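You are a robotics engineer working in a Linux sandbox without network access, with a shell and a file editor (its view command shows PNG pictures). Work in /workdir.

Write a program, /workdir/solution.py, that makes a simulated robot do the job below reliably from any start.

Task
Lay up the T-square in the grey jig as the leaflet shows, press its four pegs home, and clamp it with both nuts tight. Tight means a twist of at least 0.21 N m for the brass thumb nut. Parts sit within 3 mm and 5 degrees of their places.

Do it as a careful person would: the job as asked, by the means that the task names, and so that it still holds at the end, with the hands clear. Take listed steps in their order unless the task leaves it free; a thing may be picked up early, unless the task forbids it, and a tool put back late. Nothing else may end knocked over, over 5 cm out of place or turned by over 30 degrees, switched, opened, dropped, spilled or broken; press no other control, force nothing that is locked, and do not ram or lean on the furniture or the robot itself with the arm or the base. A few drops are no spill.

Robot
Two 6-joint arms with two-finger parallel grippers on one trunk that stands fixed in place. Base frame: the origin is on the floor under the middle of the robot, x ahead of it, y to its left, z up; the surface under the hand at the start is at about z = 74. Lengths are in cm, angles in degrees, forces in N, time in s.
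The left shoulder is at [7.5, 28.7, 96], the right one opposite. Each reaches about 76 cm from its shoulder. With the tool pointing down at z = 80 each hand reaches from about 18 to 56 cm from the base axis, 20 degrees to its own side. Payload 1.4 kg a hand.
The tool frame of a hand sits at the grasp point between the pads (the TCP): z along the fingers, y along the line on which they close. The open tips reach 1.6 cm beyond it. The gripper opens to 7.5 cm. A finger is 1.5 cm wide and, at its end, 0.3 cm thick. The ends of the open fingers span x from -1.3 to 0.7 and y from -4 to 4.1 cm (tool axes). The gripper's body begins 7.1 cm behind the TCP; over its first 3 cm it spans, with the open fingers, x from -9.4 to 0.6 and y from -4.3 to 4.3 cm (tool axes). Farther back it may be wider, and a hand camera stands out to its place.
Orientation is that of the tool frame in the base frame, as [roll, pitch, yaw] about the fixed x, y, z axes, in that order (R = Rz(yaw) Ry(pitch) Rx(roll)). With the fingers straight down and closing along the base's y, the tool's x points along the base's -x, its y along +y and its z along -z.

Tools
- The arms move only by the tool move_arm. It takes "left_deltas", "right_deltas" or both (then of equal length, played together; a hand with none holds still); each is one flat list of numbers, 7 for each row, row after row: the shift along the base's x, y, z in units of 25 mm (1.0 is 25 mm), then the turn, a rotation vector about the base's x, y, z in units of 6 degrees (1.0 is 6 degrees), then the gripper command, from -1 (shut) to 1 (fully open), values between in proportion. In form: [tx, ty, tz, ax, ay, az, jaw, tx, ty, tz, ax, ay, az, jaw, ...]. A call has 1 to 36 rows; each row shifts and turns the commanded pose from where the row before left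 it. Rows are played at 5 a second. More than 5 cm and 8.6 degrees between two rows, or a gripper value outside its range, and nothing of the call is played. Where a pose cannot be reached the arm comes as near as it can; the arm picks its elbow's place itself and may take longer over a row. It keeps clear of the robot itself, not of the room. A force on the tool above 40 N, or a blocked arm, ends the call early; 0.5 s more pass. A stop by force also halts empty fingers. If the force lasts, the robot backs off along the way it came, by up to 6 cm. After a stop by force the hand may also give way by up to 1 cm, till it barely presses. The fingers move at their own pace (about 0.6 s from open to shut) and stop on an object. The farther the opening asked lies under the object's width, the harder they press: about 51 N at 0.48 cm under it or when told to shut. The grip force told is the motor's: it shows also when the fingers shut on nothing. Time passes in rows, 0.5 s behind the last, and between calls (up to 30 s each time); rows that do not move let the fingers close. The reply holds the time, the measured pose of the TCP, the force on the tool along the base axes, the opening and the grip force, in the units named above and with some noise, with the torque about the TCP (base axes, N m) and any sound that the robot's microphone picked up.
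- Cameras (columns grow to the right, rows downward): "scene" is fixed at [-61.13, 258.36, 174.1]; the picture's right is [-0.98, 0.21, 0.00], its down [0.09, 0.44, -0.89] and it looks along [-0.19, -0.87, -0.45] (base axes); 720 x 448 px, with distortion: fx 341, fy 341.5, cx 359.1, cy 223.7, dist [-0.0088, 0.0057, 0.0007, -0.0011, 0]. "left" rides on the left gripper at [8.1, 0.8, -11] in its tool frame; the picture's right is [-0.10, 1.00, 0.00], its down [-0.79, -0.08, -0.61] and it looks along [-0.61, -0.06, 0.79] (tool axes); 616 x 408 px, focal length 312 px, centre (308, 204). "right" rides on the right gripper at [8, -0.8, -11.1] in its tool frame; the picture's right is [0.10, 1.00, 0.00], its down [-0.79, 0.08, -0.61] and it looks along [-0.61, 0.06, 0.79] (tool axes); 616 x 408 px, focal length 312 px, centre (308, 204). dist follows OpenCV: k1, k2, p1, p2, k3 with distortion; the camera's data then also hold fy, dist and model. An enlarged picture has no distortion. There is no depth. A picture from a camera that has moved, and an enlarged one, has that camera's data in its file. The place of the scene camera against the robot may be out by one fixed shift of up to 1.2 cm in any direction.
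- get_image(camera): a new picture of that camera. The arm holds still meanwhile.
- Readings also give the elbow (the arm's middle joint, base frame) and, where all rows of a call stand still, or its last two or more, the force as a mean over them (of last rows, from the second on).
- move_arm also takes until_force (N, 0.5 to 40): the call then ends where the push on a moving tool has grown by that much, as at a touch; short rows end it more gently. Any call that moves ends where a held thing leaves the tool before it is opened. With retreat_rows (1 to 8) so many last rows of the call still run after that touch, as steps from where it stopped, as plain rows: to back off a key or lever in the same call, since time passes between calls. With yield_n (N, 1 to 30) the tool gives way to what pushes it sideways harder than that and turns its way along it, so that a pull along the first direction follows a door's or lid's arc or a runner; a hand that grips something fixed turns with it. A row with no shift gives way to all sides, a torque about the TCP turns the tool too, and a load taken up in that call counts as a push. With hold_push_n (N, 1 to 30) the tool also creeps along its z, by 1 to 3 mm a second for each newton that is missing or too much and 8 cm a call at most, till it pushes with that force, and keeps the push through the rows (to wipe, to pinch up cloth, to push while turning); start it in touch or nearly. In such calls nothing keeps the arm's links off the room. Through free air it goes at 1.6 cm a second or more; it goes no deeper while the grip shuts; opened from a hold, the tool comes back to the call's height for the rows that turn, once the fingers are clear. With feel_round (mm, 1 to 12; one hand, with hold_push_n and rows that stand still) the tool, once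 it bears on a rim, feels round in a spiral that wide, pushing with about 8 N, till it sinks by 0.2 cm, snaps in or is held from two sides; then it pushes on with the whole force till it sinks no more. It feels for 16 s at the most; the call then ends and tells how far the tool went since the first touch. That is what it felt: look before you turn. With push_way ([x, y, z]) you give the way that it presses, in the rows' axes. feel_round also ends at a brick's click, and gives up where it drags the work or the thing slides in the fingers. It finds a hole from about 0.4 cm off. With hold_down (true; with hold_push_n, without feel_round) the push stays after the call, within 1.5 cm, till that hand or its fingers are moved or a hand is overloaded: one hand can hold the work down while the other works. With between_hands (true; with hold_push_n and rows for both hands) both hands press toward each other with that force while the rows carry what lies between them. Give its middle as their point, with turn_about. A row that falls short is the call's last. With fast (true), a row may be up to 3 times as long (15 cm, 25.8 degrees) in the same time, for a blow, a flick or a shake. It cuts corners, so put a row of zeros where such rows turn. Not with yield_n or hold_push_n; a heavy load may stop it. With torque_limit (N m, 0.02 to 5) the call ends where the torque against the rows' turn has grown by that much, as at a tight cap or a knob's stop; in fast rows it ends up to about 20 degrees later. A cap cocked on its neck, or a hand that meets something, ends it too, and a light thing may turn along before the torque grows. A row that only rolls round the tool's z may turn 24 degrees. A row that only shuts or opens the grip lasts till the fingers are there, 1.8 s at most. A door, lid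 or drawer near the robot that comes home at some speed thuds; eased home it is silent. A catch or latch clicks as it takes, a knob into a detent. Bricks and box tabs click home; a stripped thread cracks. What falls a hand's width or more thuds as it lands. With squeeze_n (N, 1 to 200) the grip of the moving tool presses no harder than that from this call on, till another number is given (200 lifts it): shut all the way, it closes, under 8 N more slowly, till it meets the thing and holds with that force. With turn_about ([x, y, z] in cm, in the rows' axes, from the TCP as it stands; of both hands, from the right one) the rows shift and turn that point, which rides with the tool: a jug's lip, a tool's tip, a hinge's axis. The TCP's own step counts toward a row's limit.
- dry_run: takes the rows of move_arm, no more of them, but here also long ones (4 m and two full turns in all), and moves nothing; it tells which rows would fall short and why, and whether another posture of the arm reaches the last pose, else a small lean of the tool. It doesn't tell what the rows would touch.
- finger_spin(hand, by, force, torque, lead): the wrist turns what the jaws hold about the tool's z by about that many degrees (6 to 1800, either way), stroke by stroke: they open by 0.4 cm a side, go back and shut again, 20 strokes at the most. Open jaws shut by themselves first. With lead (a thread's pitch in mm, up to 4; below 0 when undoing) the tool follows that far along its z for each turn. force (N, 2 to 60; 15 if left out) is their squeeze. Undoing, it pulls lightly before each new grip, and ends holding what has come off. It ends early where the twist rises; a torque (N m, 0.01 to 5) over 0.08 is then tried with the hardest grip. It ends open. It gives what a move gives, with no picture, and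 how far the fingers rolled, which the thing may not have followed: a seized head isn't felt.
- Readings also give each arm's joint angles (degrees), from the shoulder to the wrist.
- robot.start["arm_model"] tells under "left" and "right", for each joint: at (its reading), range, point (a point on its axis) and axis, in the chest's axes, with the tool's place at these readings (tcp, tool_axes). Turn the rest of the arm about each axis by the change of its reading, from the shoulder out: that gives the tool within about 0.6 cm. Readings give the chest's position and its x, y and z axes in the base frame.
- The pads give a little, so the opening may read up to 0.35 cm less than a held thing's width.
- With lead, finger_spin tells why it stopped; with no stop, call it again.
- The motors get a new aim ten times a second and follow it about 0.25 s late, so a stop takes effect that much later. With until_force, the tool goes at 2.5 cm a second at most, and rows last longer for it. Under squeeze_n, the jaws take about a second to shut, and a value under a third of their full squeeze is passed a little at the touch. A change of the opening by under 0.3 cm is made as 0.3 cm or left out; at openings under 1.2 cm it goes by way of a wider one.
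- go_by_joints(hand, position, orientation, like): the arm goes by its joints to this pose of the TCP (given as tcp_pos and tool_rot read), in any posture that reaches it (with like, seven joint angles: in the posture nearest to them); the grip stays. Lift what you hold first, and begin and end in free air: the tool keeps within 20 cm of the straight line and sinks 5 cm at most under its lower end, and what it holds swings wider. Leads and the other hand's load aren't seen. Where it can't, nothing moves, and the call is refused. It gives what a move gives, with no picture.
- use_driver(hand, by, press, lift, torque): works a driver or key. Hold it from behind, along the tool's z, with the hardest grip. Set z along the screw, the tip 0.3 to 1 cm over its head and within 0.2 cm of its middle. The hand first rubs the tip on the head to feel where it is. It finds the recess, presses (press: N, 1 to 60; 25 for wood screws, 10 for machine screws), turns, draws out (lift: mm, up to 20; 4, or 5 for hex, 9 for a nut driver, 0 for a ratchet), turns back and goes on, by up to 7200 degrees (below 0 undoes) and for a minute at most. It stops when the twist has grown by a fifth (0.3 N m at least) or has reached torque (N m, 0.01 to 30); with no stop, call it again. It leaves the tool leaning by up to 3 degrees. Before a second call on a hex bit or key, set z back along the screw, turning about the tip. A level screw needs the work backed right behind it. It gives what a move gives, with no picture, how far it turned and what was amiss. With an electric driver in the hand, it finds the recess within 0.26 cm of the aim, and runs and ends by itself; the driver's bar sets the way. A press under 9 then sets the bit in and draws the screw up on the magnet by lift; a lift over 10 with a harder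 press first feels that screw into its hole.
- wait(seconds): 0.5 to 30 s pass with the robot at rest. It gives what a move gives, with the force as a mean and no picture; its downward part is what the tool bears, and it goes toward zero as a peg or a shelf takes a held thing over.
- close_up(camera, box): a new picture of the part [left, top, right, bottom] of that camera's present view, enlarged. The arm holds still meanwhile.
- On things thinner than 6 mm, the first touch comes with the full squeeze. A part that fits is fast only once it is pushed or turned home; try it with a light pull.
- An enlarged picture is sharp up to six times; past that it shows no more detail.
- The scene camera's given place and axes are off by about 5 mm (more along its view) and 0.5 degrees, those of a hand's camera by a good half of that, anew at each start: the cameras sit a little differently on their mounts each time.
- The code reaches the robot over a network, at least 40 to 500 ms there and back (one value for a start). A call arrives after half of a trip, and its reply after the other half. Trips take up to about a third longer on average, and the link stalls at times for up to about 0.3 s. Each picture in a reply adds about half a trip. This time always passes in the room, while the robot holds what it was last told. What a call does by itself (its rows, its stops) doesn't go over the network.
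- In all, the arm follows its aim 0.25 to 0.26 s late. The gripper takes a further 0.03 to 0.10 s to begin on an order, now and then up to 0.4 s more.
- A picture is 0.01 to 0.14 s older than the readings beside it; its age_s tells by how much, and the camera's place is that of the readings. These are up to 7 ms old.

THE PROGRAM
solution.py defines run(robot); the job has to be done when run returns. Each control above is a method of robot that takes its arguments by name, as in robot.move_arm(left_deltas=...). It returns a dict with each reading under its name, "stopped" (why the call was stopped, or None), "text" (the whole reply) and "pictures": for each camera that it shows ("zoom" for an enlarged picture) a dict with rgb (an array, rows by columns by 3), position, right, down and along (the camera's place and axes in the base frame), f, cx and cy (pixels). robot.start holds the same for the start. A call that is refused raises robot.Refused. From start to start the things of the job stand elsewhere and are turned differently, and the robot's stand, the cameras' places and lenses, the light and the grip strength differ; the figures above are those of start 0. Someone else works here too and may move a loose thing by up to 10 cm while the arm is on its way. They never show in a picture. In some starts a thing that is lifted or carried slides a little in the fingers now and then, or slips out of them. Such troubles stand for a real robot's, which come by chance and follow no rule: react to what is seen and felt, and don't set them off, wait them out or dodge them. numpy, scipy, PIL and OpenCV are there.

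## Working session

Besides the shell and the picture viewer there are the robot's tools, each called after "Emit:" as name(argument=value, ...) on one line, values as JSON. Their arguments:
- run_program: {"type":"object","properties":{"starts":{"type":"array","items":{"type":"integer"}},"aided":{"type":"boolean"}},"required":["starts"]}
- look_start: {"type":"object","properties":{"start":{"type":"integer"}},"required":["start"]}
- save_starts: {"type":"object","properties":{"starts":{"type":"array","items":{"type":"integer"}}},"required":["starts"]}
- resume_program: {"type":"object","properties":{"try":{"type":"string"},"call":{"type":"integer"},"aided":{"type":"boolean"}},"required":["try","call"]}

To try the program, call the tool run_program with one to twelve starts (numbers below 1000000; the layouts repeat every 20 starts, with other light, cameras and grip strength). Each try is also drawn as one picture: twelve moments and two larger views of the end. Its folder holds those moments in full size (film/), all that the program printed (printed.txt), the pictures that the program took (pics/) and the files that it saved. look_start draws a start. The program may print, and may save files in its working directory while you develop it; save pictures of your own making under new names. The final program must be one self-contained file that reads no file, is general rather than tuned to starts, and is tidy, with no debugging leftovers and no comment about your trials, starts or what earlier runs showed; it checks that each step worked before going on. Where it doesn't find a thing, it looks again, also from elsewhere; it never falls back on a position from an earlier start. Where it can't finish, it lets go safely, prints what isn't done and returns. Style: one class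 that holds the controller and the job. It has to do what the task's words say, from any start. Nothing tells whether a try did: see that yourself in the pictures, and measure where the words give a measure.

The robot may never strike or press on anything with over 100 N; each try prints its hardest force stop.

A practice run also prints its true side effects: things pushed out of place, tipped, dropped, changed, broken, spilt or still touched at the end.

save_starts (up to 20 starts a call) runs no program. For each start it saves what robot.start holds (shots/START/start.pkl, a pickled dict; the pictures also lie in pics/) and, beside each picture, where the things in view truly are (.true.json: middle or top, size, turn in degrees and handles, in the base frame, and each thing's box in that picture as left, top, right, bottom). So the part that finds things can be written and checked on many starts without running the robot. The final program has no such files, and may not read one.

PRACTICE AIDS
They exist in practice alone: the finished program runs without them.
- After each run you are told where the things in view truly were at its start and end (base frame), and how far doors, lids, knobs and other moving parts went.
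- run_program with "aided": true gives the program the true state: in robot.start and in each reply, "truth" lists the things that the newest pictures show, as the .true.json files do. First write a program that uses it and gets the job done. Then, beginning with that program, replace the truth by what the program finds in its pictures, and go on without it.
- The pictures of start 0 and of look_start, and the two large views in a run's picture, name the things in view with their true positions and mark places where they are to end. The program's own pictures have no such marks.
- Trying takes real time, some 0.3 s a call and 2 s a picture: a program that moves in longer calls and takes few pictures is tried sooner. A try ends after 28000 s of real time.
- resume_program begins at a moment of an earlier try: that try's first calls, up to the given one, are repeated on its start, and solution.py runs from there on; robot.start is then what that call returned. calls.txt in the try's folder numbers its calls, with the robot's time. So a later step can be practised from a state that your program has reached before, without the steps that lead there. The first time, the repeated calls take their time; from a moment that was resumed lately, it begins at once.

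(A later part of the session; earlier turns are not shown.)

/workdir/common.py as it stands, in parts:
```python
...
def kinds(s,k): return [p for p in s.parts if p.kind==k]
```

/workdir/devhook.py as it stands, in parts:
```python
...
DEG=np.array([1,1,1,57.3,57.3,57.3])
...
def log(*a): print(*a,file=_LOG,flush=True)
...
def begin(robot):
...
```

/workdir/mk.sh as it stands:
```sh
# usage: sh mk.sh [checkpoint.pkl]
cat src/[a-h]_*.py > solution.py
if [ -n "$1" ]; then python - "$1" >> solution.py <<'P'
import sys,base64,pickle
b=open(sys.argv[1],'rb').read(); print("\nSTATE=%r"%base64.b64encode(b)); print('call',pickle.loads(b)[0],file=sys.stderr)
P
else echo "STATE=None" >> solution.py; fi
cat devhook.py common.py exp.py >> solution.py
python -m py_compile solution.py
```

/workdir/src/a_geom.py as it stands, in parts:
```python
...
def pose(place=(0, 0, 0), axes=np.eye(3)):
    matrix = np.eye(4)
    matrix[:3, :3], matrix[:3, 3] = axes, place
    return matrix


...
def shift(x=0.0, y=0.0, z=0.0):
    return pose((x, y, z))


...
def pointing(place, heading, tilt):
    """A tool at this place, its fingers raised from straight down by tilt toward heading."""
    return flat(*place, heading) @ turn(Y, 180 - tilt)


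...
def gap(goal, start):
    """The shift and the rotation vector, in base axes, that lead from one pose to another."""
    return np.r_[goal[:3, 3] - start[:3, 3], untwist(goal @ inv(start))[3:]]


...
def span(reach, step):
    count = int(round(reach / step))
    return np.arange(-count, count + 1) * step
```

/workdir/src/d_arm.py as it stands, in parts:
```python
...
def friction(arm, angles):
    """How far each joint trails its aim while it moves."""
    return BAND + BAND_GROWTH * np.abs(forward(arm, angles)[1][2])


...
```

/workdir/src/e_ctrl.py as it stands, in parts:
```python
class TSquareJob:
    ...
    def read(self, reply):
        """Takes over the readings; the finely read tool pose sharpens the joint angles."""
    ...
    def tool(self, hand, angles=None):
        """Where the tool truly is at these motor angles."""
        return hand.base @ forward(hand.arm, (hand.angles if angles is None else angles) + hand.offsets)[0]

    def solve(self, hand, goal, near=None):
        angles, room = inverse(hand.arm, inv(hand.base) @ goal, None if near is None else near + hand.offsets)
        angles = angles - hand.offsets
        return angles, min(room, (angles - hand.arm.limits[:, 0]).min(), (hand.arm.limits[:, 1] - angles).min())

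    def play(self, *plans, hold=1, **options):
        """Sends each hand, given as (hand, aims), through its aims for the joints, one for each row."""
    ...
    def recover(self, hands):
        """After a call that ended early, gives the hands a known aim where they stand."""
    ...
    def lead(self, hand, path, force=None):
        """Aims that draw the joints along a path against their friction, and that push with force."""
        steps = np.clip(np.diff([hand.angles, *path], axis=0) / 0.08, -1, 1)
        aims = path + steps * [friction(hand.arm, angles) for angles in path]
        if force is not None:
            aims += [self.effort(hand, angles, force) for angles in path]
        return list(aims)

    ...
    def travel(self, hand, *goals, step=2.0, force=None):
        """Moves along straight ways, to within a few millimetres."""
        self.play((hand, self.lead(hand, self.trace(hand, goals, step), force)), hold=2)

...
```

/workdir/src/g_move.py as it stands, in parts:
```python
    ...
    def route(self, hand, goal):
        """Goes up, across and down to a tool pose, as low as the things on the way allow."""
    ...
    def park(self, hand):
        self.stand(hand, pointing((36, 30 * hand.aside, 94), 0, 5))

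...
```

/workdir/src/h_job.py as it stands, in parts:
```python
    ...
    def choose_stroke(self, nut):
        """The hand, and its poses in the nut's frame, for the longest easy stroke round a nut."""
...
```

```bash
cd /workdir && cat src/h_job.py; echo ------; cat devhook.py; echo -----; cat common.py; echo ------; cat exp_nut.py; echo -----; cat exp.py; cat lg.sh
```

```text
    # ------------------------------------------------------------ laying up

    def next_part(self, kind, seat):
        """The part of this kind that is in a hand, or else the loose one nearest to the seat."""
        loose = [part for part in self.parts if part.kind == kind and part.seat is None]
        return min(loose, key=lambda part: norm((part.pose - self.jig.pose @ seat)[:3, 3])
                   * all(hand.held is not part for hand in self.hands))

    def fetch(self, part, seat, watched=None):
        """Gets a part into a hand; the other hand stands back, or watches a place in the jig.

        Returns the hand, and the seat turned to suit its grip.
        """
        hand = next((hand for hand in self.hands if hand.held is part), None)
        if hand is None:
            merit, hand, grip, part.pose = self.choose_grip(part, seat)
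            if merit < 0.1:
                raise RuntimeError(f"no hand can take the {part.kind} to its place")
            if watched is None:
                self.park(self.other(hand))
            else:
                self.watch(self.other(hand), watched)
            self.pick(hand, part, grip)
        return hand, inv(self.jig.pose) @ self.best_turn(hand, part, self.jig.pose @ seat, inv(hand.grip), 0.8)[1]

    def off_seat(self, part, seat, marks):
        """How far the part's marks lie beside their places, and how far above them, at the most."""
        misses = apply(inv(self.jig.pose) @ part.pose, marks) - apply(seat, marks)
        return norm(misses[:, :2], axis=1).max(), misses[:, 2].max()

    def insert(self, hand, seat, mouth, marks, within, watcher=None):
        """Lines the held part up over guides that begin at the height of mouth, and lowers it to a seat."""
        depth = mouth - 0.07 - seat[2, 3]
        way = self.line_up(hand, shift(z=depth) @ seat, marks, within, watcher)
        goal = shift(z=-depth) @ self.tool(hand, hand.angles + way * np.eye(6)[SHOULDER])
        self.dip(hand, way, np.clip(depth, 0.4, 0.8))
        if depth > 1:
            self.see_work(hand, marks, watcher)
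            if self.off_seat(hand.held, seat, marks)[1] > depth - 0.15:
                raise RuntimeError(f"the {hand.held.kind} stands on the edge of its place")
            goal = self.jig.pose @ seat @ inv(hand.grip)
        self.press(hand, goal, -3 * Z, 0.25)

    def inspect(self, hand, part, seat, marks, slack=0.25):
        """Sees that a part, let go of, lies at its seat, and from then on counts it to the jig."""
        part.pose, part.seat = self.jig.pose @ seat, None
        shot = self.look(hand, *[apply(part.pose, mark + AROUND) for mark in marks])
        self.see_jig(shot)
        part.pose = self.jig.pose @ seat
        self.see_loose(shot, part, slack + 0.3, 2)
        beside, above = self.off_seat(part, seat, marks)
        if beside > slack or above > 0.2:
            raise RuntimeError(f"the {part.kind} is not in its place")
        found = inv(self.jig.pose) @ part.pose
        part.seat = seat if part.kind == "nut" else flat(*found[:2, 3], seat[2, 3], yaw_of(found))
        self.put_jig(self.jig.pose)

    def lay(self, kind, seat, mouth, marks, slack=0.25):
        """Lays a part at a seat in the jig, and lets go once it lies flat there. Returns the part."""
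        part = self.next_part(kind, seat)
        hand, seat = self.fetch(part, seat)
        marks = np.outer(marks, X)
        self.insert(hand, seat, mouth, marks, 0.055)
        self.see_work(hand, marks)
        if self.off_seat(part, seat, marks)[1] > 0.18:
            raise RuntimeError(f"the {kind} does not lie flat in its place")
        self.release(hand)
        self.inspect(hand, part, seat, marks, slack)
        return part

    # ------------------------------------------------------------ clamping

    def choose_stroke(self, nut):
        """The hand, and its poses in the nut's frame, for the longest easy stroke round a nut."""
        choices = []
        for hand in self.hands:
            headings = bearing(hand.arm, nut.pose[:3, 3]) - yaw_of(nut.pose) + span(90, 7.5)
            for tilt in range(14, 44, 4):
                grip = tipped((tilt / 60 - 0.8, 0, 0.75), 0, tilt)
                easy = [heading for heading in headings if self.ease(hand, nut, nut.pose @ turn(Z, heading), grip, 4.9) > 0.7]
                sweep = min((len(easy) - 1) // 4 * 30, 120)
                if sweep > 0:
                    poses = [turn(Z, np.mean(easy) - step) @ grip for step in span(sweep / 2, 7.5)]
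                    choices.append((sweep + 5 * hand.aside - 0.1 * tilt, hand, poses))
        if not choices:
            raise RuntimeError("no hand can turn the nut")
        return max(choices, key=lambda choice: choice[0])[1:]

    def sweep(self, hand, nut, poses):
        """Takes the tool through poses in the nut's frame. Returns how far it turned clockwise."""
        path, before = [hand.angles], self.tool(hand)
        for one in poses:
            path.append(self.solve(hand, nut.pose @ one, path[-1])[0])
        self.play((hand, self.lead(hand, np.array(path[1:]))))
        return np.degrees(gap(before, self.tool(hand))[5])

    def see_nut(self, hand, nut):
        """Shifts the jig to where a look at this nut puts it."""
        expected = nut.pose
        self.see_loose(self.look(hand, box_of(nut, 1)), nut, 0.8)
        self.put_jig(shift(*(nut.pose - expected)[:3, 3]) @ self.jig.pose)
------

import pickle, time, sys, base64, os
np.set_printoptions(precision=2,suppress=True,linewidth=170)
DEG=np.array([1,1,1,57.3,57.3,57.3])
class Tap:
    def __init__(s,robot,n=0): s.r=robot; s.start=robot.start; s.n=n; s.Refused=robot.Refused
    def __getattr__(s,name):
        def f(**k):
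            r=getattr(s.r,name)(**k); s.n+=1
            if r.get('stopped'): log('   [stop]',s.n,r['stopped'])
            for key in r:
                if 'reach' in key: log('   [reach]',s.n,key,r[key])
            snd=[l for l in r['text'].split('\n') if 'sound' in l.lower() or 'heard' in l.lower() or 'micro' in l.lower()]
            if snd: log('   [snd]',s.n,snd)
            return r
        return f
_LOG=open('log.txt','w')
def log(*a): print(*a,file=_LOG,flush=True)
_mv=make_view
def make_view(p):
    v=_mv(p); v.rgb=p['rgb']; return v
_al=align
METS=[]
def align(*a,**k):
    r=_al(*a,**k); METS.append(r[1:]); return r
_tr=TSquareJob.track
DUMP=True
def _track(s,shots,things,pivot,spread,shifts):
    METS.clear()
    m=_tr(s,shots,things,pivot,spread,shifts)
    met,cov=max(METS[1::2],key=lambda x:x[0]) if METS else (0,np.zeros((6,6)))
    log(f'   see {[x.n for x in shots]} {shots[0].hand.side[0]} {things[0].kind} {met:.2f}/{len(METS)//2}',None if m is None else untwist(inv(pivot)@m@pivot)*DEG)
    for shot in shots if DUMP else []:
        fn=f'see_{shot.n:04d}.pkl'
        rec=pickle.load(open(fn,'rb')) if os.path.exists(fn) else dict(side=shot.hand.side,width=shot.hand.width,tool=shot.gripper.pose,views=[(cv2.imencode('.jpg',v.rgb,[1,95])[1],v.focal,v.centre) for v in shot.views],fits=[])
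        sc=s.scene()
        rec['camera']=shot.camera
        rec['fits'].append(dict(camera=shot.camera,grippers=[(h.width,s.tool(h)) for h in s.hands],shots=[x.n for x in shots],scene=[(t.kind,t.pose) for t in sc],things=[[i for i,t in enumerate(sc) if t is u][0] for u in things],move=m,pivot=pivot,spread=spread,shifts=shifts.astype('float16'),met=met))
        pickle.dump(rec,open(fn,'wb'))
    return m
TSquareJob.track=_track
_lk=TSquareJob.look
def _look(s,*a):
    shot=_lk(s,*a); shot.n=s.robot.n; return shot
TSquareJob.look=_look
def checkpoint(s,name):
    st={k:v for k,v in vars(s).items() if k not in('robot','reply')}
    pickle.dump((s.robot.n,st),open(f'ck_{name}.pkl','wb')); log('== checkpoint',name,'call',s.robot.n,'t',s.reply['t'])
def begin(robot):
    if STATE is None: return TSquareJob(Tap(robot))
    n,st=pickle.loads(base64.b64decode(STATE)); s=TSquareJob.__new__(TSquareJob); vars(s).update(st); s.robot=Tap(robot,n); s.reply=robot.start; s.heard=''
    for t in s.parts:
        new=make_part(t.kind)
        for k,v in vars(new).items():
            if k in('shape','size','holes','period') or not hasattr(t,k): setattr(t,k,v)
    s.jig.shape=jig_shape()
    return s
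def verbose(*names):
    for name in names:
        def mk(name,f):
            def g(s,*a,**k):
                n,t=s.robot.n,s.reply['t']; r=f(s,*a,**k); log(f'  {name} calls {n}-{s.robot.n} {s.reply["t"]-t:.0f}s',*([r] if isinstance(r,(float,bool,np.bool_)) else [])); return r
            return g
        setattr(TSquareJob,name,mk(name,getattr(TSquareJob,name)))
verbose('pick','line_up','slide_jig')
_os=TSquareJob.off_seat
def _off(s,p,seat,marks):
    r=_os(s,p,seat,marks); log('  off_seat',p.kind,np.array(r),untwist(inv(s.jig.pose@seat)@p.pose)*DEG); return r
TSquareJob.off_seat=_off
_cg=TSquareJob.choose_grip
def _cgr(s,p,seat):
    r=_cg(s,p,seat); log('  grip',p.kind,round(r[0],2),r[1].side,apply(r[2],[.66,0,1.6]),round(180-lean_of(r[2])),'at',r[3][:3,3],round(yaw_of(r[3]))); return r
TSquareJob.choose_grip=_cgr
-----
_pl2=TSquareJob.play
def pl(s,*p,**k):
    _pl2(s,*p,**k); h=p[0][0]; log('    play',s.robot.n,apply(inv(s.jig.pose)@s.tool(h),[.66,0,1.6]),h.force,h.torque,h.width)
def loud(on=True): TSquareJob.play=pl if on else _pl2
def err(s,part,seat): return untwist(inv(s.jig.pose@seat)@part.pose)*DEG
def check(s,R,*parts):
    head=apply(s.jig.pose,[0,HEAD,4])
    s.route(R,s.steepest(R,head,-20*R.aside,shift(2,0,-6)))
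    shot=s.look(R,apply(s.jig.pose,grid((-8,8),(HEAD-3,HEAD+3),[4]))); s.see_jig(shot)
    for p in parts:
        s.see_loose(shot,p,0.8,3); p.seat=inv(s.jig.pose)@p.pose; log('  IN JIG',p.kind,untwist(p.seat)*DEG,apply(p.seat,[14,0,0]) if p.kind=='stem' else '')
def kinds(s,k): return [p for p in s.parts if p.kind==k]
------
def screw(s,p,degrees,limit,squeeze=10):
    hand,poses=s.choose_stroke(p); log(hand.side,len(poses),180-lean_of(poses[0]),yaw_of(p.pose@poses[0]@turn(Y,180)))
    s.park(s.other(hand)); hand.jaw=4.9/3.75-1
    s.route(hand,shift(z=2.5)@p.pose@poses[0]); s.see_nut(hand,p); s.travel(hand,p.pose@poses[0],step=.8)
    for k in range(60):
        if k%5==4: s.see_nut(hand,p)
        want=s.solve(hand,p.pose@poses[0],hand.angles)[0]
        s.settle(hand,want,s.leverage(hand,want,[p.pose[:3,3]],(.6,.6,1),2),0.24)
        s.set_jaw(0,hand,squeeze_n=squeeze); w0=hand.width
        use=poses[:1+4*int(np.ceil(degrees/30-.4))]; tz=[]; a=0
        for chunk in np.array_split(use[1:],1 if limit>1 else len(use)-1):
            a+=s.sweep(hand,p,chunk); tz.append(hand.torque[2])
            if tz[-1]>.4: break
        degrees-=a
        log(k,s.robot.n,'t',s.reply['t'],'w',w0,hand.width,round(a,1),apply(inv(p.pose)@s.tool(hand)@inv(chunk[-1]),[0,0,0]),hand.force,np.array(tz))
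        p.seat=shift(z=-a/360*PITCH)@p.seat; p.seat[2,3]=max(p.seat[2,3],NUT_HOME); s.put_jig(s.jig.pose)
        s.relax(hand); s.set_jaw(4.9,hand)
        if degrees<15 or max(tz)>limit: break
        s.sweep(hand,p,use[-2::-1])
    s.travel(hand,shift(z=2.5)@s.tool(hand),step=1)
def run(robot):
    s=begin(robot); L,R=s.hands
    near,far=sorted(kinds(s,'nut'),key=lambda p:p.seat[0,3])
    screw(s,far,1890,9); checkpoint(s,'far_down')
    screw(s,near,1890,9); checkpoint(s,'near_down')
    screw(s,near,720,.17); checkpoint(s,'near_snug')
    s.look(L)
-----
def run(robot):
    s=begin(robot); L,R=s.hands
    near,far=sorted(kinds(s,'nut'),key=lambda p:p.seat[0,3]); p=far
    hand,poses=s.choose_stroke(p)
    s.park(R); hand.jaw=4.9/3.75-1
    s.route(hand,shift(z=2.5)@p.pose@poses[0]); s.see_nut(hand,p); s.travel(hand,p.pose@poses[0],step=.8)
    W=[None]
    def pl(s,*pp,**k):
        _pl2(s,*pp,**k); log('   ',s.robot.n,'err',hand.angles-W[0],'aim',hand.aim-W[0],gap(s.tool(hand),s.tool(hand,W[0]))[:3],hand.force)
    for i,j in ((0,12),(0,12),(0,12),(2,10),(2,10),(2,10)):
        TSquareJob.play=_pl2
        s.sweep(hand,p,poses[i:j+1]); e=s.solve(hand,p.pose@poses[j],hand.angles)[0]; log('end',e,hand.angles-e,gap(s.tool(hand),s.tool(hand,e))[:3])
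        W[0]=want=s.solve(hand,p.pose@poses[i],hand.angles)[0]; log('want',want)
        TSquareJob.play=pl
        s.sweep(hand,p,poses[i:j][::-1])
        s.settle(hand,want,s.leverage(hand,want,[p.pose[:3,3]],(.6,.6,1),2),0.2)
# sh lg.sh [run] [grep pattern] : shows log of the latest (or given) run
if [ -z "$1" ] || [ "$1" = - ]; then d=$(ls -d runs/* | tail -1); else d=$(ls -d runs/*$1* | head -1); fi
echo $d; grep -E "${2:-.}" $d/log.txt
```

```bash
cd /workdir; ls runs; cat off.py vs.py show.py
```

```text
002_start1
003_start7
004_start7
005_start7
006_start7
007_start7
008_start7
009_start1
009_start2
009_start7
010_start3
010_start4
011_start5
012_start11
012_start14
012_start15
012_start18
012_start6
012_start7
013_start7
014_start7
015_start7
016_start7
017_start7
018_start7
019_start7
020_start7
021_start7
022_start7
023_start7
024_start2
024_start3
024_start4
024_start7
025_start7
026_start7
027_start7
028_start7
029_start7
030_start7
031_start7
032_start7
033_start7
034_start7
035_start7
036_start7
037_start7
038_start7
039_start7
040_start7
041_start7
import pickle,glob,sys,time
exec(compile(''.join(open(f).read() for f in sorted(glob.glob('/workdir/src/[a-h]_*.py'))),'all','exec'))
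from show import sheet
np.set_printoptions(precision=2,suppress=True,linewidth=170)
DEG=np.array([1,1,1,57.3,57.3,57.3])
def load(fn):
    n,st=pickle.load(open(fn,'rb')); s=TSquareJob.__new__(TSquareJob); vars(s).update(st); return s
def part_of(s,k,i=0): return [p for p in s.parts if p.kind==k][i]
# python vs.py RUN n1,n2[:view] cols scale [raw]
from off import *
_sh={}
def shp(k):
    if k not in _sh: _sh[k]=jig_shape() if k=='jig' else socket_shape() if k=='socket' else make_part(k).shape
    return _sh[k]
def loadsee(run,n):
    d=run if '_' in run else glob.glob(f'runs/{int(run):03d}_*')[0][5:]
    r=pickle.load(open(f'runs/{d}/see_{n:04d}.pkl','rb'))
    views=[]
    for b,f,c in r['views']:
        rgb=cv2.imdecode(b,1); v=make_view(dict(rgb=rgb,f=f,cx=c[0],cy=c[1])); v.rgb=rgb; views.append(v)
    shot=Record(camera=r['camera'],views=views,gripper=Record(shape=gripper_shape(round(r['width'],2)),pose=r['tool'],blur=.2))
    return r,shot
def overlay(shot,v,things,others,scale=1):
    im=cv2.resize((255*(v.rgb[:,:,::-1]/255.)**.75).astype('uint8'),None,fx=scale,fy=scale,interpolation=cv2.INTER_CUBIC)
    cols=((0,255,0),(255,0,255),(0,255,255),(255,255,0),(0,0,255))
    for i,t in enumerate(things):
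        P,_=outline(t,shot.camera[:3,3],others); P=apply(inv(shot.camera),P)
        for a,b in pixels(v,P[P[:,2]>1]):
            if abs(a)+abs(b)<3000: cv2.circle(im,(int(((a+.5)*scale-.5)*16),int(((b+.5)*scale-.5)*16)),14,cols[i%5],-1,cv2.LINE_AA,4)
    return cv2.rotate(im,cv2.ROTATE_180)
if __name__=='__main__':
    ims=[];sc=float(sys.argv[4])
    for a in sys.argv[2].split(','):
        n,_,vi=a.partition(':'); r,shot=loadsee(sys.argv[1],int(n))
        scene=[Record(kind=k,shape=shp(k),pose=p) for k,p in r['fits'][-1]['scene']]; th=[]
        for f in r['fits']:
            for i in f['things']:
                scene[i].pose=r['camera']@inv(f.get('camera',r['camera']))@(np.eye(4) if f['move'] is None else f['move'])@f['scene'][i][1]; th.append(scene[i])
        scene+=[Record(shape=gripper_shape(round(w,2)),pose=p) for w,p in f.get('grippers',[])]
        for k in ([int(c) for c in vi] if vi else range(len(shot.views))):
            im=overlay(shot,shot.views[k],th if len(sys.argv)<6 else [],scene+[shot.gripper],sc); cv2.putText(im,f'{n}:{k}',(5,20),0,.6,(0,255,0),2); ims.append(im)
    sheet(ims,int(sys.argv[3]),'v/a.png',1)
import cv2,numpy as np,pickle,sys,glob,os
def sheet(ims,cols,out,scale=1):
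    h,w=ims[0].shape[:2]; h=int(h*scale);w=int(w*scale)
    ims=[cv2.resize(i,(w,h),interpolation=cv2.INTER_AREA) for i in ims]
    while len(ims)%cols: ims.append(ims[0]*0)
    cv2.imwrite(out,np.vstack([np.hstack(ims[i:i+cols]) for i in range(0,len(ims),cols)]))
if __name__=='__main__':
    d=glob.glob(f'runs/{int(sys.argv[1]):03d}_*')[0]
    fs=sorted(glob.glob(d+'/pics/*.png'),key=lambda f:int(os.path.basename(f).split('_')[0]))
    fs=eval('fs['+sys.argv[2]+']')
    ims=[]
    for f in fs:
        im=cv2.imread(f)
        if im.shape[1]==616: im=cv2.rotate(im,cv2.ROTATE_180)
        cv2.putText(im,os.path.basename(f)[:-4],(5,25),0,.8,(0,255,0),2); ims.append(im)
    sheet(ims,int(sys.argv[3]),'v/a.png',float(sys.argv[4]))
```

View /workdir/start0/pics/000_left.png

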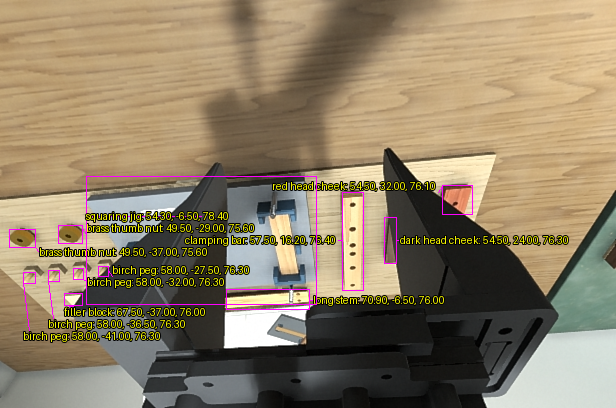

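```bash
cd /workdir && sh lg.sh 041 | cut -c1-190 | head -60; sh lg.sh 040 | cut -c1-170 | head -50
```

```text
runs/041_start7
   see [762] l nut 0.86/2 [ 0.29  0.31 -0.36 -0.35  0.21 -6.45]
end [ 18.73  62.49  47.7   45.77  55.63 -48.94] [ 0.14 -0.18  0.82 -1.67  0.56  1.04] [ 0.24 -0.13 -0.11]
want [ 31.54  61.99  49.14  44.17 118.65  36.99]
    765 err [ 0.11  0.07  1.01 -1.34 -0.23 -0.81] aim [ 0.34  1.6  -0.93  0.87  0.72  0.58] [-0.05 -0.13 -0.48] [-4.5  2.1 -0.2]
    766 err [ 0.08  0.02  0.97 -1.08  0.14 -0.28] aim [ 0.11 -0.42  1.01 -0.91  0.31 -0.17] [-0.05 -0.01 -0.41] [-1.1  0.4  0.4]
    767 err [ 0.1   0.18  0.56 -0.75  0.15 -0.51] aim [ 0.11 -0.48  1.01 -0.91  0.31 -0.81] [-0.04 -0.02 -0.38] [-2.2  1.6  0. ]
    768 err [ 0.07  0.13  0.57 -0.28  0.27 -0.29] aim [ 0.11 -0.42  0.56 -0.49  0.35 -0.13] [-0.15  0.12 -0.4 ] [ 0.5  0.  -0.7]
    769 err [ 0.08  0.14  0.51 -0.43  0.27  0.2 ] aim [ 0.11 -0.51  0.56 -0.51  0.35  0.09] [-0.08  0.03 -0.34] [-0.1  0.   0.6]
    770 err [ 0.13  0.3   0.2  -0.33  0.33 -0.07] aim [ 0.11 -0.55  0.56 -0.51  0.35  0.06] [-0.05 -0.01 -0.33] [-1.9  1.7 -1.4]
    771 err [ 0.1   0.13 -0.14 -0.28  0.28 -0.4 ] aim [ 0.11 -0.48  0.2  -0.51  0.35 -0.4 ] [ 0.09 -0.07  0.02] [ 2.4 -1.  -0.3]
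end [ 18.73  62.49  47.7   45.77  55.63 -48.94] [ 0.11 -0.05  0.94 -1.65  0.3   0.73] [ 0.16 -0.13 -0.29]
want [ 31.54  61.99  49.14  44.17 118.65  36.99]
    773 err [ 0.13  0.13  0.79 -0.96 -0.32 -0.58] aim [ 0.34  1.6  -0.93  0.87  0.72  0.58] [-0.12 -0.16 -0.48] [-5.5  3.2 -0.6]
    774 err [ 0.12  0.04  0.69 -0.87  0.37 -0.18] aim [ 0.13 -0.31  0.79 -0.73  0.41 -0.12] [-0.   -0.02 -0.28] [-1.7  2.1  0. ]
    775 err [ 0.15 -0.02  0.8  -0.43  0.37  0.08] aim [ 0.13 -0.34  0.79 -0.61  0.41 -0.09] [-0.17  0.05 -0.34] [-0.1  0.   0.4]
    776 err [ 0.14  0.01  0.71 -0.41  0.37 -0.29] aim [ 0.13 -0.43  0.79 -0.77  0.41 -0.32] [-0.16  0.08 -0.34] [-0.9  0.9  0.8]
    777 err [ 0.1   0.01  0.68 -0.36  0.34 -0.39] aim [ 0.13 -0.46  0.79 -0.76  0.41 -0.24] [-0.15  0.12 -0.32] [-1.   0.3  0.4]
    778 err [ 0.16  0.01  0.65 -0.59  0.37  0.21] aim [ 0.13 -0.52  0.79 -0.75  0.41  0.04] [-0.08 -0.03 -0.27] [-1.   1.1 -0.6]
end [ 18.73  62.49  47.71  45.77  55.63 -48.94] [ 0.18 -0.33  1.72 -1.83  0.47  0.84] [-0.05 -0.09 -0.45]
want [ 31.54  61.99  49.14  44.17 118.65  36.99]
    780 err [ 0.14 -0.02  1.32 -1.55 -0.21 -0.79] aim [ 0.34  1.6  -0.93  0.87  0.72  0.58] [-0.09 -0.13 -0.54] [-3.5  3.6 -0.6]
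    781 err [ 0.15 -0.25  1.59 -1.29  0.36 -0.17] aim [ 0.14 -0.56  1.32 -1.19  0.39 -0.2 ] [-0.16  0.04 -0.45] [ 1.2 -0.3  0.2]
    782 err [ 0.14 -0.07  1.36 -1.19  0.47  0.12] aim [ 0.14 -0.75  1.32 -1.19  0.52  0.2 ] [-0.12  0.05 -0.51] [-0.3  0.2 -0.4]
    783 err [ 0.16 -0.32  1.54 -1.27  0.48  0.01] aim [ 0.14 -0.75  1.32 -1.19  0.52  0.01] [-0.12  0.04 -0.35] [ 0.3 -0.2  0. ]
    784 err [ 0.17 -0.65  1.6  -1.26  0.44  0.09] aim [ 0.14 -0.9   1.32 -1.19  0.52  0.08] [-0.1  -0.01 -0.07] [-1.   0.2  0. ]
end [ 20.47  55.1   63.05  30.53  64.69 -33.18] [ 0.16  0.14  1.1  -1.31  0.7   0.87] [-0.09  0.01 -0.61]
want [ 29.78  54.9   63.76  29.52 109.39  21.22]
    786 err [ 0.21  0.3   0.62 -0.74 -0.22 -0.72] aim [ 0.34  1.6  -0.93  0.94  0.68  0.58] [-0.2  -0.15 -0.56] [-3.   3.1  0.6]
    787 err [ 0.19  0.02  0.9  -0.67  0.69 -0.31] aim [ 0.21 -0.19  0.62 -0.74  0.61 -0.24] [-0.17  0.14 -0.4 ] [ 0.7 -0.1  0.8]
    788 err [ 0.18 -0.09  0.99 -1.49  0.63 -0.11] aim [ 0.21 -0.37  0.9  -0.96  0.54 -0.09] [ 0.06 -0.04 -0.2 ] [ 0.6 -0.2 -0.2]
end [ 20.47  55.1   63.05  30.53  64.69 -33.18] [ 0.12  0.14  1.08 -1.32  0.58  0.58] [-0.06  0.03 -0.58]
want [ 29.78  54.9   63.76  29.52 109.39  21.22]
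    790 err [ 0.16  0.44  0.37 -0.63 -0.39 -0.7 ] aim [ 0.34  1.6  -0.93  0.94  0.68  0.58] [-0.16 -0.18 -0.57] [-3.1  2.2  0.7]
    791 err [ 0.13  0.14  0.63 -0.76  0.5  -0.13] aim [ 0.16 -0.11  0.37 -0.44  0.49 -0.1 ] [-0.06  0.05 -0.36] [0.  1.  0.5]
    792 err [ 0.12 -0.07  0.56 -0.7   0.41 -0.22] aim [ 0.16 -0.27  0.37 -0.69  0.37 -0.27] [-0.01  0.01 -0.12] [-0.5  0.9  0.2]
end [ 20.47  55.1   63.05  30.53  64.69 -33.18] [-0.02 -0.18  1.57 -1.53  0.29  0.45] [-0.11  0.12 -0.52]
want [ 29.78  54.9   63.76  29.52 109.39  21.22]
    794 err [ 0.24  0.06  1.13 -1.11 -0.21 -0.62] aim [ 0.34  1.6  -0.93  0.94  0.68  0.58] [-0.26 -0.15 -0.56] [-2.6  1.9  0.8]
    795 err [-0.02 -0.32  1.37 -1.01  0.01 -0.4 ] aim [-0.05 -0.5   1.13 -1.11 -0.21 -0.18] [-0.17  0.17 -0.33] [ 1.3 -1.5 -0.3]
    796 err [ 0.   -0.37  1.28 -1.5   0.11 -0.11] aim [-0.05 -0.63  1.13 -1.36 -0.12 -0.13] [ 0.03  0.02 -0.13] [-0.2 -0.3  0.1]
runs/040_start7
left 13 42.0 16.88346555031081
   see [762] l nut 0.85/2 [ 0.28  0.34 -0.35 -0.37  0.26 -6.33]
0 774 t 1248.0 w 2.73 2.75 89.6 [ 0.23 -0.14 -0.4 ] [-3.2 -0.1 -0.1] [0.08]
1 783 t 1268.7 w 2.73 2.75 89.7 [ 0.22 -0.12 -0.29] [-1.8  0.3  0.1] [0.07]
2 790 t 1284.6 w 2.73 2.75 89.1 [ 0.25 -0.13 -0.15] [-3.5  0.3 -0.5] [0.07]
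3 798 t 1302.4 w 2.73 2.73 88.6 [ 0.22 -0.12 -0.23] [-3.6  1.1 -0.6] [0.05]
   see [803] l nut 0.83/2 [-0.18 -0.38  0.   -0.45  0.06 -8.46]
4 808 t 1321.2 w 2.75 2.75 88.2 [ 0.29  0.35 -0.23] [-3.8  1.9  2. ] [0.06]
5 817 t 1341.0 w 2.75 2.75 88.7 [ 0.32  0.23 -0.26] [-4.   2.   0.2] [0.06]
6 825 t 1358.9 w 2.75 2.75 87.9 [ 0.3   0.3  -0.31] [-3.   2.1  1. ] [0.1]
7 834 t 1379.0 w 2.73 2.75 88.6 [ 0.27  0.46 -0.19] [-2.9  2.   0.2] [0.08]
8 842 t 1396.9 w 2.75 2.75 88.4 [ 0.35  0.37 -0.45] [-3.   1.4  0.9] [0.05]
   see [847] l nut 0.83/2 [-0.03 -0.1   0.05 -0.5   0.05 -7.08]
9 853 t 1417.5 w 2.73 2.73 87.7 [ 0.29  0.59 -0.34] [-4.3  1.6  1. ] [0.07]
10 866 t 1445.2 w 2.75 2.73 87.7 [ 0.32  0.51 -0.36] [-3.6  1.8  0.9] [0.1]
11 879 t 1473.0 w 2.75 2.75 88.2 [ 0.39  0.32 -0.17] [-3.3  1.8 -0.3] [0.05]
12 894 t 1504.4 w 2.75 2.73 88.0 [ 0.36  0.44 -0.41] [-3.   2.1  0.7] [0.08]
13 909 t 1535.8 w 2.75 2.75 87.4 [ 0.3   0.82 -0.87] [-2.6  0.8 -0.6] [0.07]
   see [914] l nut 0.83/2 [-0.01  0.04 -0.11 -0.38  0.11 -7.16]
   [stop] 926 stopped in row 3 (left hand): the held thing left the tool; the commanded pose is now the measured one
```

```bash
cd /workdir && cat > exp.py <<'E'
def hyst(s,hand,q):
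    es=[]
    for sg in (1,-1,1,-1):
        d=sg*np.array([2,-3,3,3,3,3.])
        s.play((hand,[q+d,q+d,q+d]+list(np.linspace(q+d,q,6))),hold=2); es.append(hand.angles-q)
    es=np.array(es); b=es.mean(0)
    log('q',q,'\n   bias',b,gap(s.tool(hand,q+b),s.tool(hand,q))*DEG,'\n   fric',(es[::2].mean(0)-es[1::2].mean(0))/2,friction(hand.arm,q))
def run(robot):
    s=begin(robot); L,R=s.hands
    near,far=sorted(kinds(s,'nut'),key=lambda p:p.seat[0,3]); p=far
    hand,poses=s.choose_stroke(p)
    s.park(R); hand.jaw=4.9/3.75-1
    goals=[shift(z=6)@p.pose@poses[0],shift(z=6)@p.pose@poses[-1],pointing((42,10,90),0,10)]
    for rep in range(2):
        for g in goals:
            s.route(hand,g); hyst(s,hand,s.solve(hand,g,hand.angles)[0])
        if rep==0:
            try: s.recover([hand])
            except RuntimeError as e: log('reset')
    hyst(s,R,R.angles.copy())
E
sh mk.sh runs/039_start7/ck_nut_near.pkl
```

```text
call 758
```

Emit:
resume_program(try="039_start7", call=758)

```text
start 7: the program ran to its end; ended at 1325 s after 36 calls; force stops 0; side effects: ts jig was pushed out of place; picture: runs/042_start7/film.png
truly, at the start (base frame, cm): dark head cheek middle [54.5, 24.0, 76.3], turned -90.0 degrees; long stem middle [70.9, -6.5, 76.0], turned -90.0 degrees; red head cheek middle [54.5, 32.0, 76.1], turned -90.0 degrees; clamping bar middle [57.5, 16.2, 76.4], turned -90.0 degrees; filler block middle [67.5, -29.0, 76.0], turned -90.0 degrees; filler block middle [67.5, -37.0, 76.0], turned -90.0 degrees; brass thumb nut middle [49.5, -29.0, 75.6], turned -90.0 degrees; brass thumb nut middle [49.5, -37.0, 75.6], turned -90.0 degrees; birch peg middle [58.0, -27.5, 76.3], turned -90.0 degrees; birch peg middle [58.0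, -32.0, 76.3], turned -90.0 degrees; birch peg middle [58.0, -36.5, 76.3], turned -90.0 degrees; birch peg middle [58.0, -41.0, 76.3], turned -90.0 degrees; squaring jig middle [54.3, -6.5, 78.4], turned -90.0 degrees; square board middle [58.5, -5.0, 74.9], turned -90.0 degrees
truly, at the end (base frame, cm): dark head cheek middle [48.1, 4.9, 78.0], turned -94.0 degrees; long stem middle [47.2, -7.2, 78.7], turned -94.0 degrees; red head cheek middle [48.1, 4.9, 79.2], turned -94.0 degrees; clamping bar middle [48.1, 5.0, 80.2], turned -94.0 degrees; filler block middle [52.8, 4.5, 78.7], turned -94.0 degrees; filler block middle [43.3, 5.3, 78.7], turned -94.0 degrees; brass thumb nut middle [57.8, 4.2, 82.2], turned -88.0 degrees; brass thumb nut middle [38.3, 5.7, 82.2], turned 34.0 degrees; birch peg middle [43.3, 5.2, 79.2], turned -9.0 degrees; squaring jig middle [47.2, -6.5, 78.4], turned -94.0 degrees; square board middle [58.5, -5.0, 74.9], turned -90.0 degrees
```

```bash
cd /workdir && sh lg.sh
```

```text
runs/042_start7
q [ 31.98  63.53  31.62  60.4  118.86  37.45] 
   bias [ 0.13  1.31 -1.29  1.07  0.1   0.07] [-0.18 -0.01 -0.7   0.64  0.83 -0.03] 
   fric [ 0.42 -0.32 -0.05  0.89  0.71  0.58] [0.34 1.6  0.92 0.86 0.72 0.58]
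q [ 19.18  63.71  30.89  61.13  55.85 -48.47] 
   bias [ 0.11  0.48  0.12 -0.3   0.27  0.05] [ 0.01 -0.05 -0.53  0.32  0.23  0.05] 
   fric [ 0.39  0.27 -1.23  1.3   0.7   0.49] [0.34 1.61 0.92 0.87 0.74 0.58]
q [25.53 32.64 80.99 62.25 91.34 22.35] 
   bias [ 0.15  0.65 -0.21  0.11  0.11  0.02] [-0.05 -0.06 -0.35  0.35  0.44 -0.12] 
   fric [ 0.42 -1.24  0.78  0.81  0.52  0.62] [0.34 1.24 0.92 0.75 0.63 0.58]
reset
q [ 31.98  63.51  31.66  60.38 118.86  37.45] 
   bias [-0.04  0.    0.4   0.02 -0.05 -0.06] [-0.1   0.1  -0.24  0.24  0.39 -0.03] 
   fric [ 0.43  0.   -0.65  1.36  0.77  0.6 ] [0.34 1.6  0.92 0.86 0.72 0.58]
q [ 19.18  63.74  30.81  61.18  55.85 -48.48] 
   bias [-0.03  1.27 -2.38  1.34  0.18 -0.11] [ 0.11  0.05 -0.1   0.25  0.09  0.04] 
   fric [ 0.38  0.41 -1.51  1.43  0.72  0.43] [0.34 1.61 0.92 0.87 0.74 0.58]
q [25.53 32.65 80.99 62.25 91.34 22.35] 
   bias [-0.08  0.34 -0.18  0.34 -0.01 -0.16] [-0.06  0.11 -0.15  0.26  0.45 -0.08] 
   fric [ 0.4  -1.29  0.99  0.64  0.44  0.64] [0.34 1.24 0.92 0.75 0.63 0.58]
q [  2.34  11.5  100.5   61.91  90.4    0.42] 
   bias [ 0.07  0.58 -0.38  0.4  -0.03 -0.07] [-0.01  0.04 -0.12  0.02  0.6   0.14] 
   fric [ 0.33 -0.89  0.83  0.71  0.7   0.56] [0.34 1.07 0.92 0.73 0.6  0.58]
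```

```bash
cd /workdir && cat > exp.py <<'E'
def hyst(s,hand,q):
    es=[]
    for sg in (1,-1,1,-1,1,-1):
        d=sg*np.array([2,-3,3,3,3,3.])
        s.play((hand,[q+d,q+d,q+d]+list(np.linspace(q+d,q,6))),hold=2); es.append(hand.angles-q)
    es=np.array(es); b=es.mean(0)
    log(hand.side,'bias',b,gap(s.tool(hand,q+b),s.tool(hand,q))*DEG)
def run(robot):
    s=begin(robot); L,R=s.hands
    for hand in s.hands:
        q=hand.angles.copy()
        for rep in range(2):
            hyst(s,hand,q)
            t=s.reply['t']
            try: s.recover([hand])
            except RuntimeError as e: log('reset',s.reply['t']-t,s.reply['text'][:200])
E
sh mk.sh
```

```text
(no output)
```

Emit:
run_program(starts=[7,3])

```text
start 7: the program ran to its end; ended at 74 s after 28 calls; force stops 0; side effects: none; picture: runs/043_start7/film.png
truly, at the start (base frame, cm): dark head cheek middle [54.5, 24.0, 76.3], turned -90.0 degrees; long stem middle [70.9, -6.5, 76.0], turned -90.0 degrees; red head cheek middle [54.5, 32.0, 76.1], turned -90.0 degrees; clamping bar middle [57.5, 16.2, 76.4], turned -90.0 degrees; filler block middle [67.5, -29.0, 76.0], turned -90.0 degrees; filler block middle [67.5, -37.0, 76.0], turned -90.0 degrees; brass thumb nut middle [49.5, -29.0, 75.6], turned -90.0 degrees; brass thumb nut middle [49.5, -37.0, 75.6], turned -90.0 degrees; birch peg middle [58.0, -27.5, 76.3], turned -90.0 degrees; birch peg middle [58.0, -32.0, 76.3], turned -90.0 degrees; birch peg middle [58.0, -36.5, 76.3], turned -90.0 degrees; birch peg middle [58.0, -41.0, 76.3], turned -90.0 degrees; squaring jig middle [54.3, -6.5, 78.4], turned -90.0 degrees; square board middle [58.5, -5.0, 74.9], turned -90.0 degrees
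truly, at the end (base frame, cm): dark head cheek middle [54.5, 24.0, 76.3], turned -90.0 degrees; long stem middle [70.9, -6.5, 76.0], turned -90.0 degrees; red head cheek middle [54.5, 32.0, 76.1], turned -90.0 degrees; clamping bar middle [57.5, 16.2, 76.4], turned -90.0 degrees; filler block middle [67.5, -29.0, 76.0], turned -90.0 degrees; filler block middle [67.5, -37.0, 76.0], turned -90.0 degrees; brass thumb nut middle [49.5, -29.0, 75.6], turned -90.0 degrees; brass thumb nut middle [49.5, -37.0, 75.6], turned -90.0 degrees; birch peg middle [58.0, -27.5, 76.3], turned -90.0 degrees; birch peg middle [58.0, -32.0, 76.3], turned -90.0 degrees; birch peg middle [58.0, -36.5, 76.3], turned -90.0 degrees; birch peg middle [58.0, -41.0, 76.3], turned -90.0 degrees; squaring jig middle [54.3, -6.5, 78.4], turned -90.0 degrees; square board middle [58.5, -5.0, 74.9], turned -90.0 degrees

start 3: the program ran to its end; ended at 74 s after 28 calls; force stops 0; side effects: none; picture: runs/043_start3/film.png
truly, at the start (base frame, cm): dark head cheek middle [54.5, 24.0, 76.3], turned -90.0 degrees; long stem middle [70.9, -6.5, 76.0], turned -90.0 degrees; red head cheek middle [54.5, 32.0, 76.1], turned -90.0 degrees; clamping bar middle [57.5, 16.2, 76.4], turned -90.0 degrees; filler block middle [67.5, -29.0, 76.0], turned -90.0 degrees; filler block middle [67.5, -37.0, 76.0], turned -90.0 degrees; brass thumb nut middle [49.5, -29.0, 75.6], turned -90.0 degrees; brass thumb nut middle [49.5, -37.0, 75.6], turned -90.0 degrees; birch peg middle [58.0, -27.5, 76.3], turned -90.0 degrees; birch peg middle [58.0, -32.0, 76.3], turned -90.0 degrees; birch peg middle [58.0, -36.5, 76.3], turned -90.0 degrees; birch peg middle [58.0, -41.0,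 76.3], turned -90.0 degrees; squaring jig middle [54.3, -6.5, 78.4], turned -90.0 degrees; square board middle [58.5, -5.0, 74.9], turned -90.0 degrees
truly, at the end (base frame, cm): dark head cheek middle [54.5, 24.0, 76.3], turned -90.0 degrees; long stem middle [70.9, -6.5, 76.0], turned -90.0 degrees; red head cheek middle [54.5, 32.0, 76.1], turned -90.0 degrees; clamping bar middle [57.5, 16.2, 76.4], turned -90.0 degrees; filler block middle [67.5, -29.0, 76.0], turned -90.0 degrees; filler block middle [67.5, -37.0, 76.0], turned -90.0 degrees; brass thumb nut middle [49.5, -29.0, 75.6], turned -90.0 degrees; brass thumb nut middle [49.5, -37.0, 75.6], turned -90.0 degrees; birch peg middle [58.0, -27.5, 76.3], turned -90.0 degrees; birch peg middle [58.0, -32.0, 76.3], turned -90.0 degrees; birch peg middle [58.0, -36.5, 76.3], turned -90.0 degrees; birch peg middle [58.0, -41.0, 76.3], turned -90.0 degrees; squaring jig middle [54.3, -6.5, 78.4], turned -90.0 degrees; square board middle [58.5, -5.0, 74.9], turned -90.0 degrees
```

```bash
cd /workdir && cat runs/043*/log.txt | grep -v "^left_\|^right_\|^t:"
```

```text
left bias [-0.02  0.12  0.25 -0.07  0.05 -0.03] [-0.05  0.06 -0.16  0.2   0.23 -0.01]
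reset 0.8999999999999986 t: 18.5
left bias [-0.02  0.14  0.29 -0.14  0.05 -0.02] [-0.04  0.06 -0.19  0.19  0.22  0.  ]
reset 1.0 t: 37.0
right bias [0.07 0.07 0.22 0.   0.04 0.22] [-0.06  0.09 -0.11  0.15  0.25 -0.15]
reset 0.8999999999999986 t: 55.5
right bias [0.13 0.25 0.07 0.09 0.06 0.28] [-0.02  0.09 -0.12  0.2   0.36 -0.15]
reset 0.8999999999999915 t: 74.1
left bias [-0.01  0.23  0.22 -0.08  0.02 -0.05] [-0.    0.02 -0.2   0.26  0.26 -0.04]
reset 1.0 t: 18.6
left bias [-0.05  0.22  0.22 -0.06 -0.07 -0.04] [-0.01  0.02 -0.19  0.2   0.33  0.01]
reset 0.8999999999999986 t: 37.1
right bias [0.05 0.17 0.08 0.01 0.08 0.06] [-0.01  0.01 -0.09  0.1   0.25 -0.01]
reset 1.0 t: 55.9
right bias [0.02 0.2  0.07 0.04 0.05 0.11] [-0.02  0.02 -0.1   0.15  0.27 -0.1 ]
reset 0.9000000000000057 t: 74.4
```

```bash
cd /workdir && cat > exp.py <<'E'
def hyst(s,hand,q):
    es=[]
    for sg in (1,-1,1,-1):
        d=sg*np.array([2,-3,3,3,3,3.])
        s.play((hand,[q+d,q+d,q+d]+list(np.linspace(q+d,q,6))),hold=2); es.append(hand.angles-q)
    es=np.array(es); b=es.mean(0)
    log(hand.side,'bias',b,gap(s.tool(hand,q+b),s.tool(hand,q))*DEG)
def reset(s,hand):
    try: s.recover([hand])
    except RuntimeError as e: pass
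def run(robot):
    s=begin(robot); L,R=s.hands
    s.travel(L,pointing((42,15,92),0,10)); q=L.angles.copy(); hyst(s,L,q)
    for k in range(8): s.read(s.robot.move_arm(left_deltas=[0,0,0.004,0,0,0.004,1]*36))
    log('expect z 2.88 yaw 6.9'); hyst(s,L,q); reset(s,L)
    hyst(s,L,q)
    for k in range(4): s.read(s.robot.move_arm(left_deltas=([0,0,0.1004,0,0,0.1004,1]+[0,0,-0.1,0,0,-0.1,1])*18))
    log('expect z .07'); hyst(s,L,q); reset(s,L)
    P=[pointing((57,5,90),17-a,42) for a in span(45,7.5)]
    s.travel(L,P[0]); path=[L.angles]
    for p in P: path.append(s.solve(L,p,path[-1])[0])
    path=np.array(path[1:])
    for rep in range(3):
        for k in range(5):
            s.play((L,s.lead(L,path[1:]))); s.play((L,s.lead(L,path[-2::-1])))
        s.play((L,list(np.linspace(L.angles,q,10)))); hyst(s,L,q)
        s.play((L,list(np.linspace(L.angles,path[0],10))))
E
sh mk.sh
```

```text
(no output)
```

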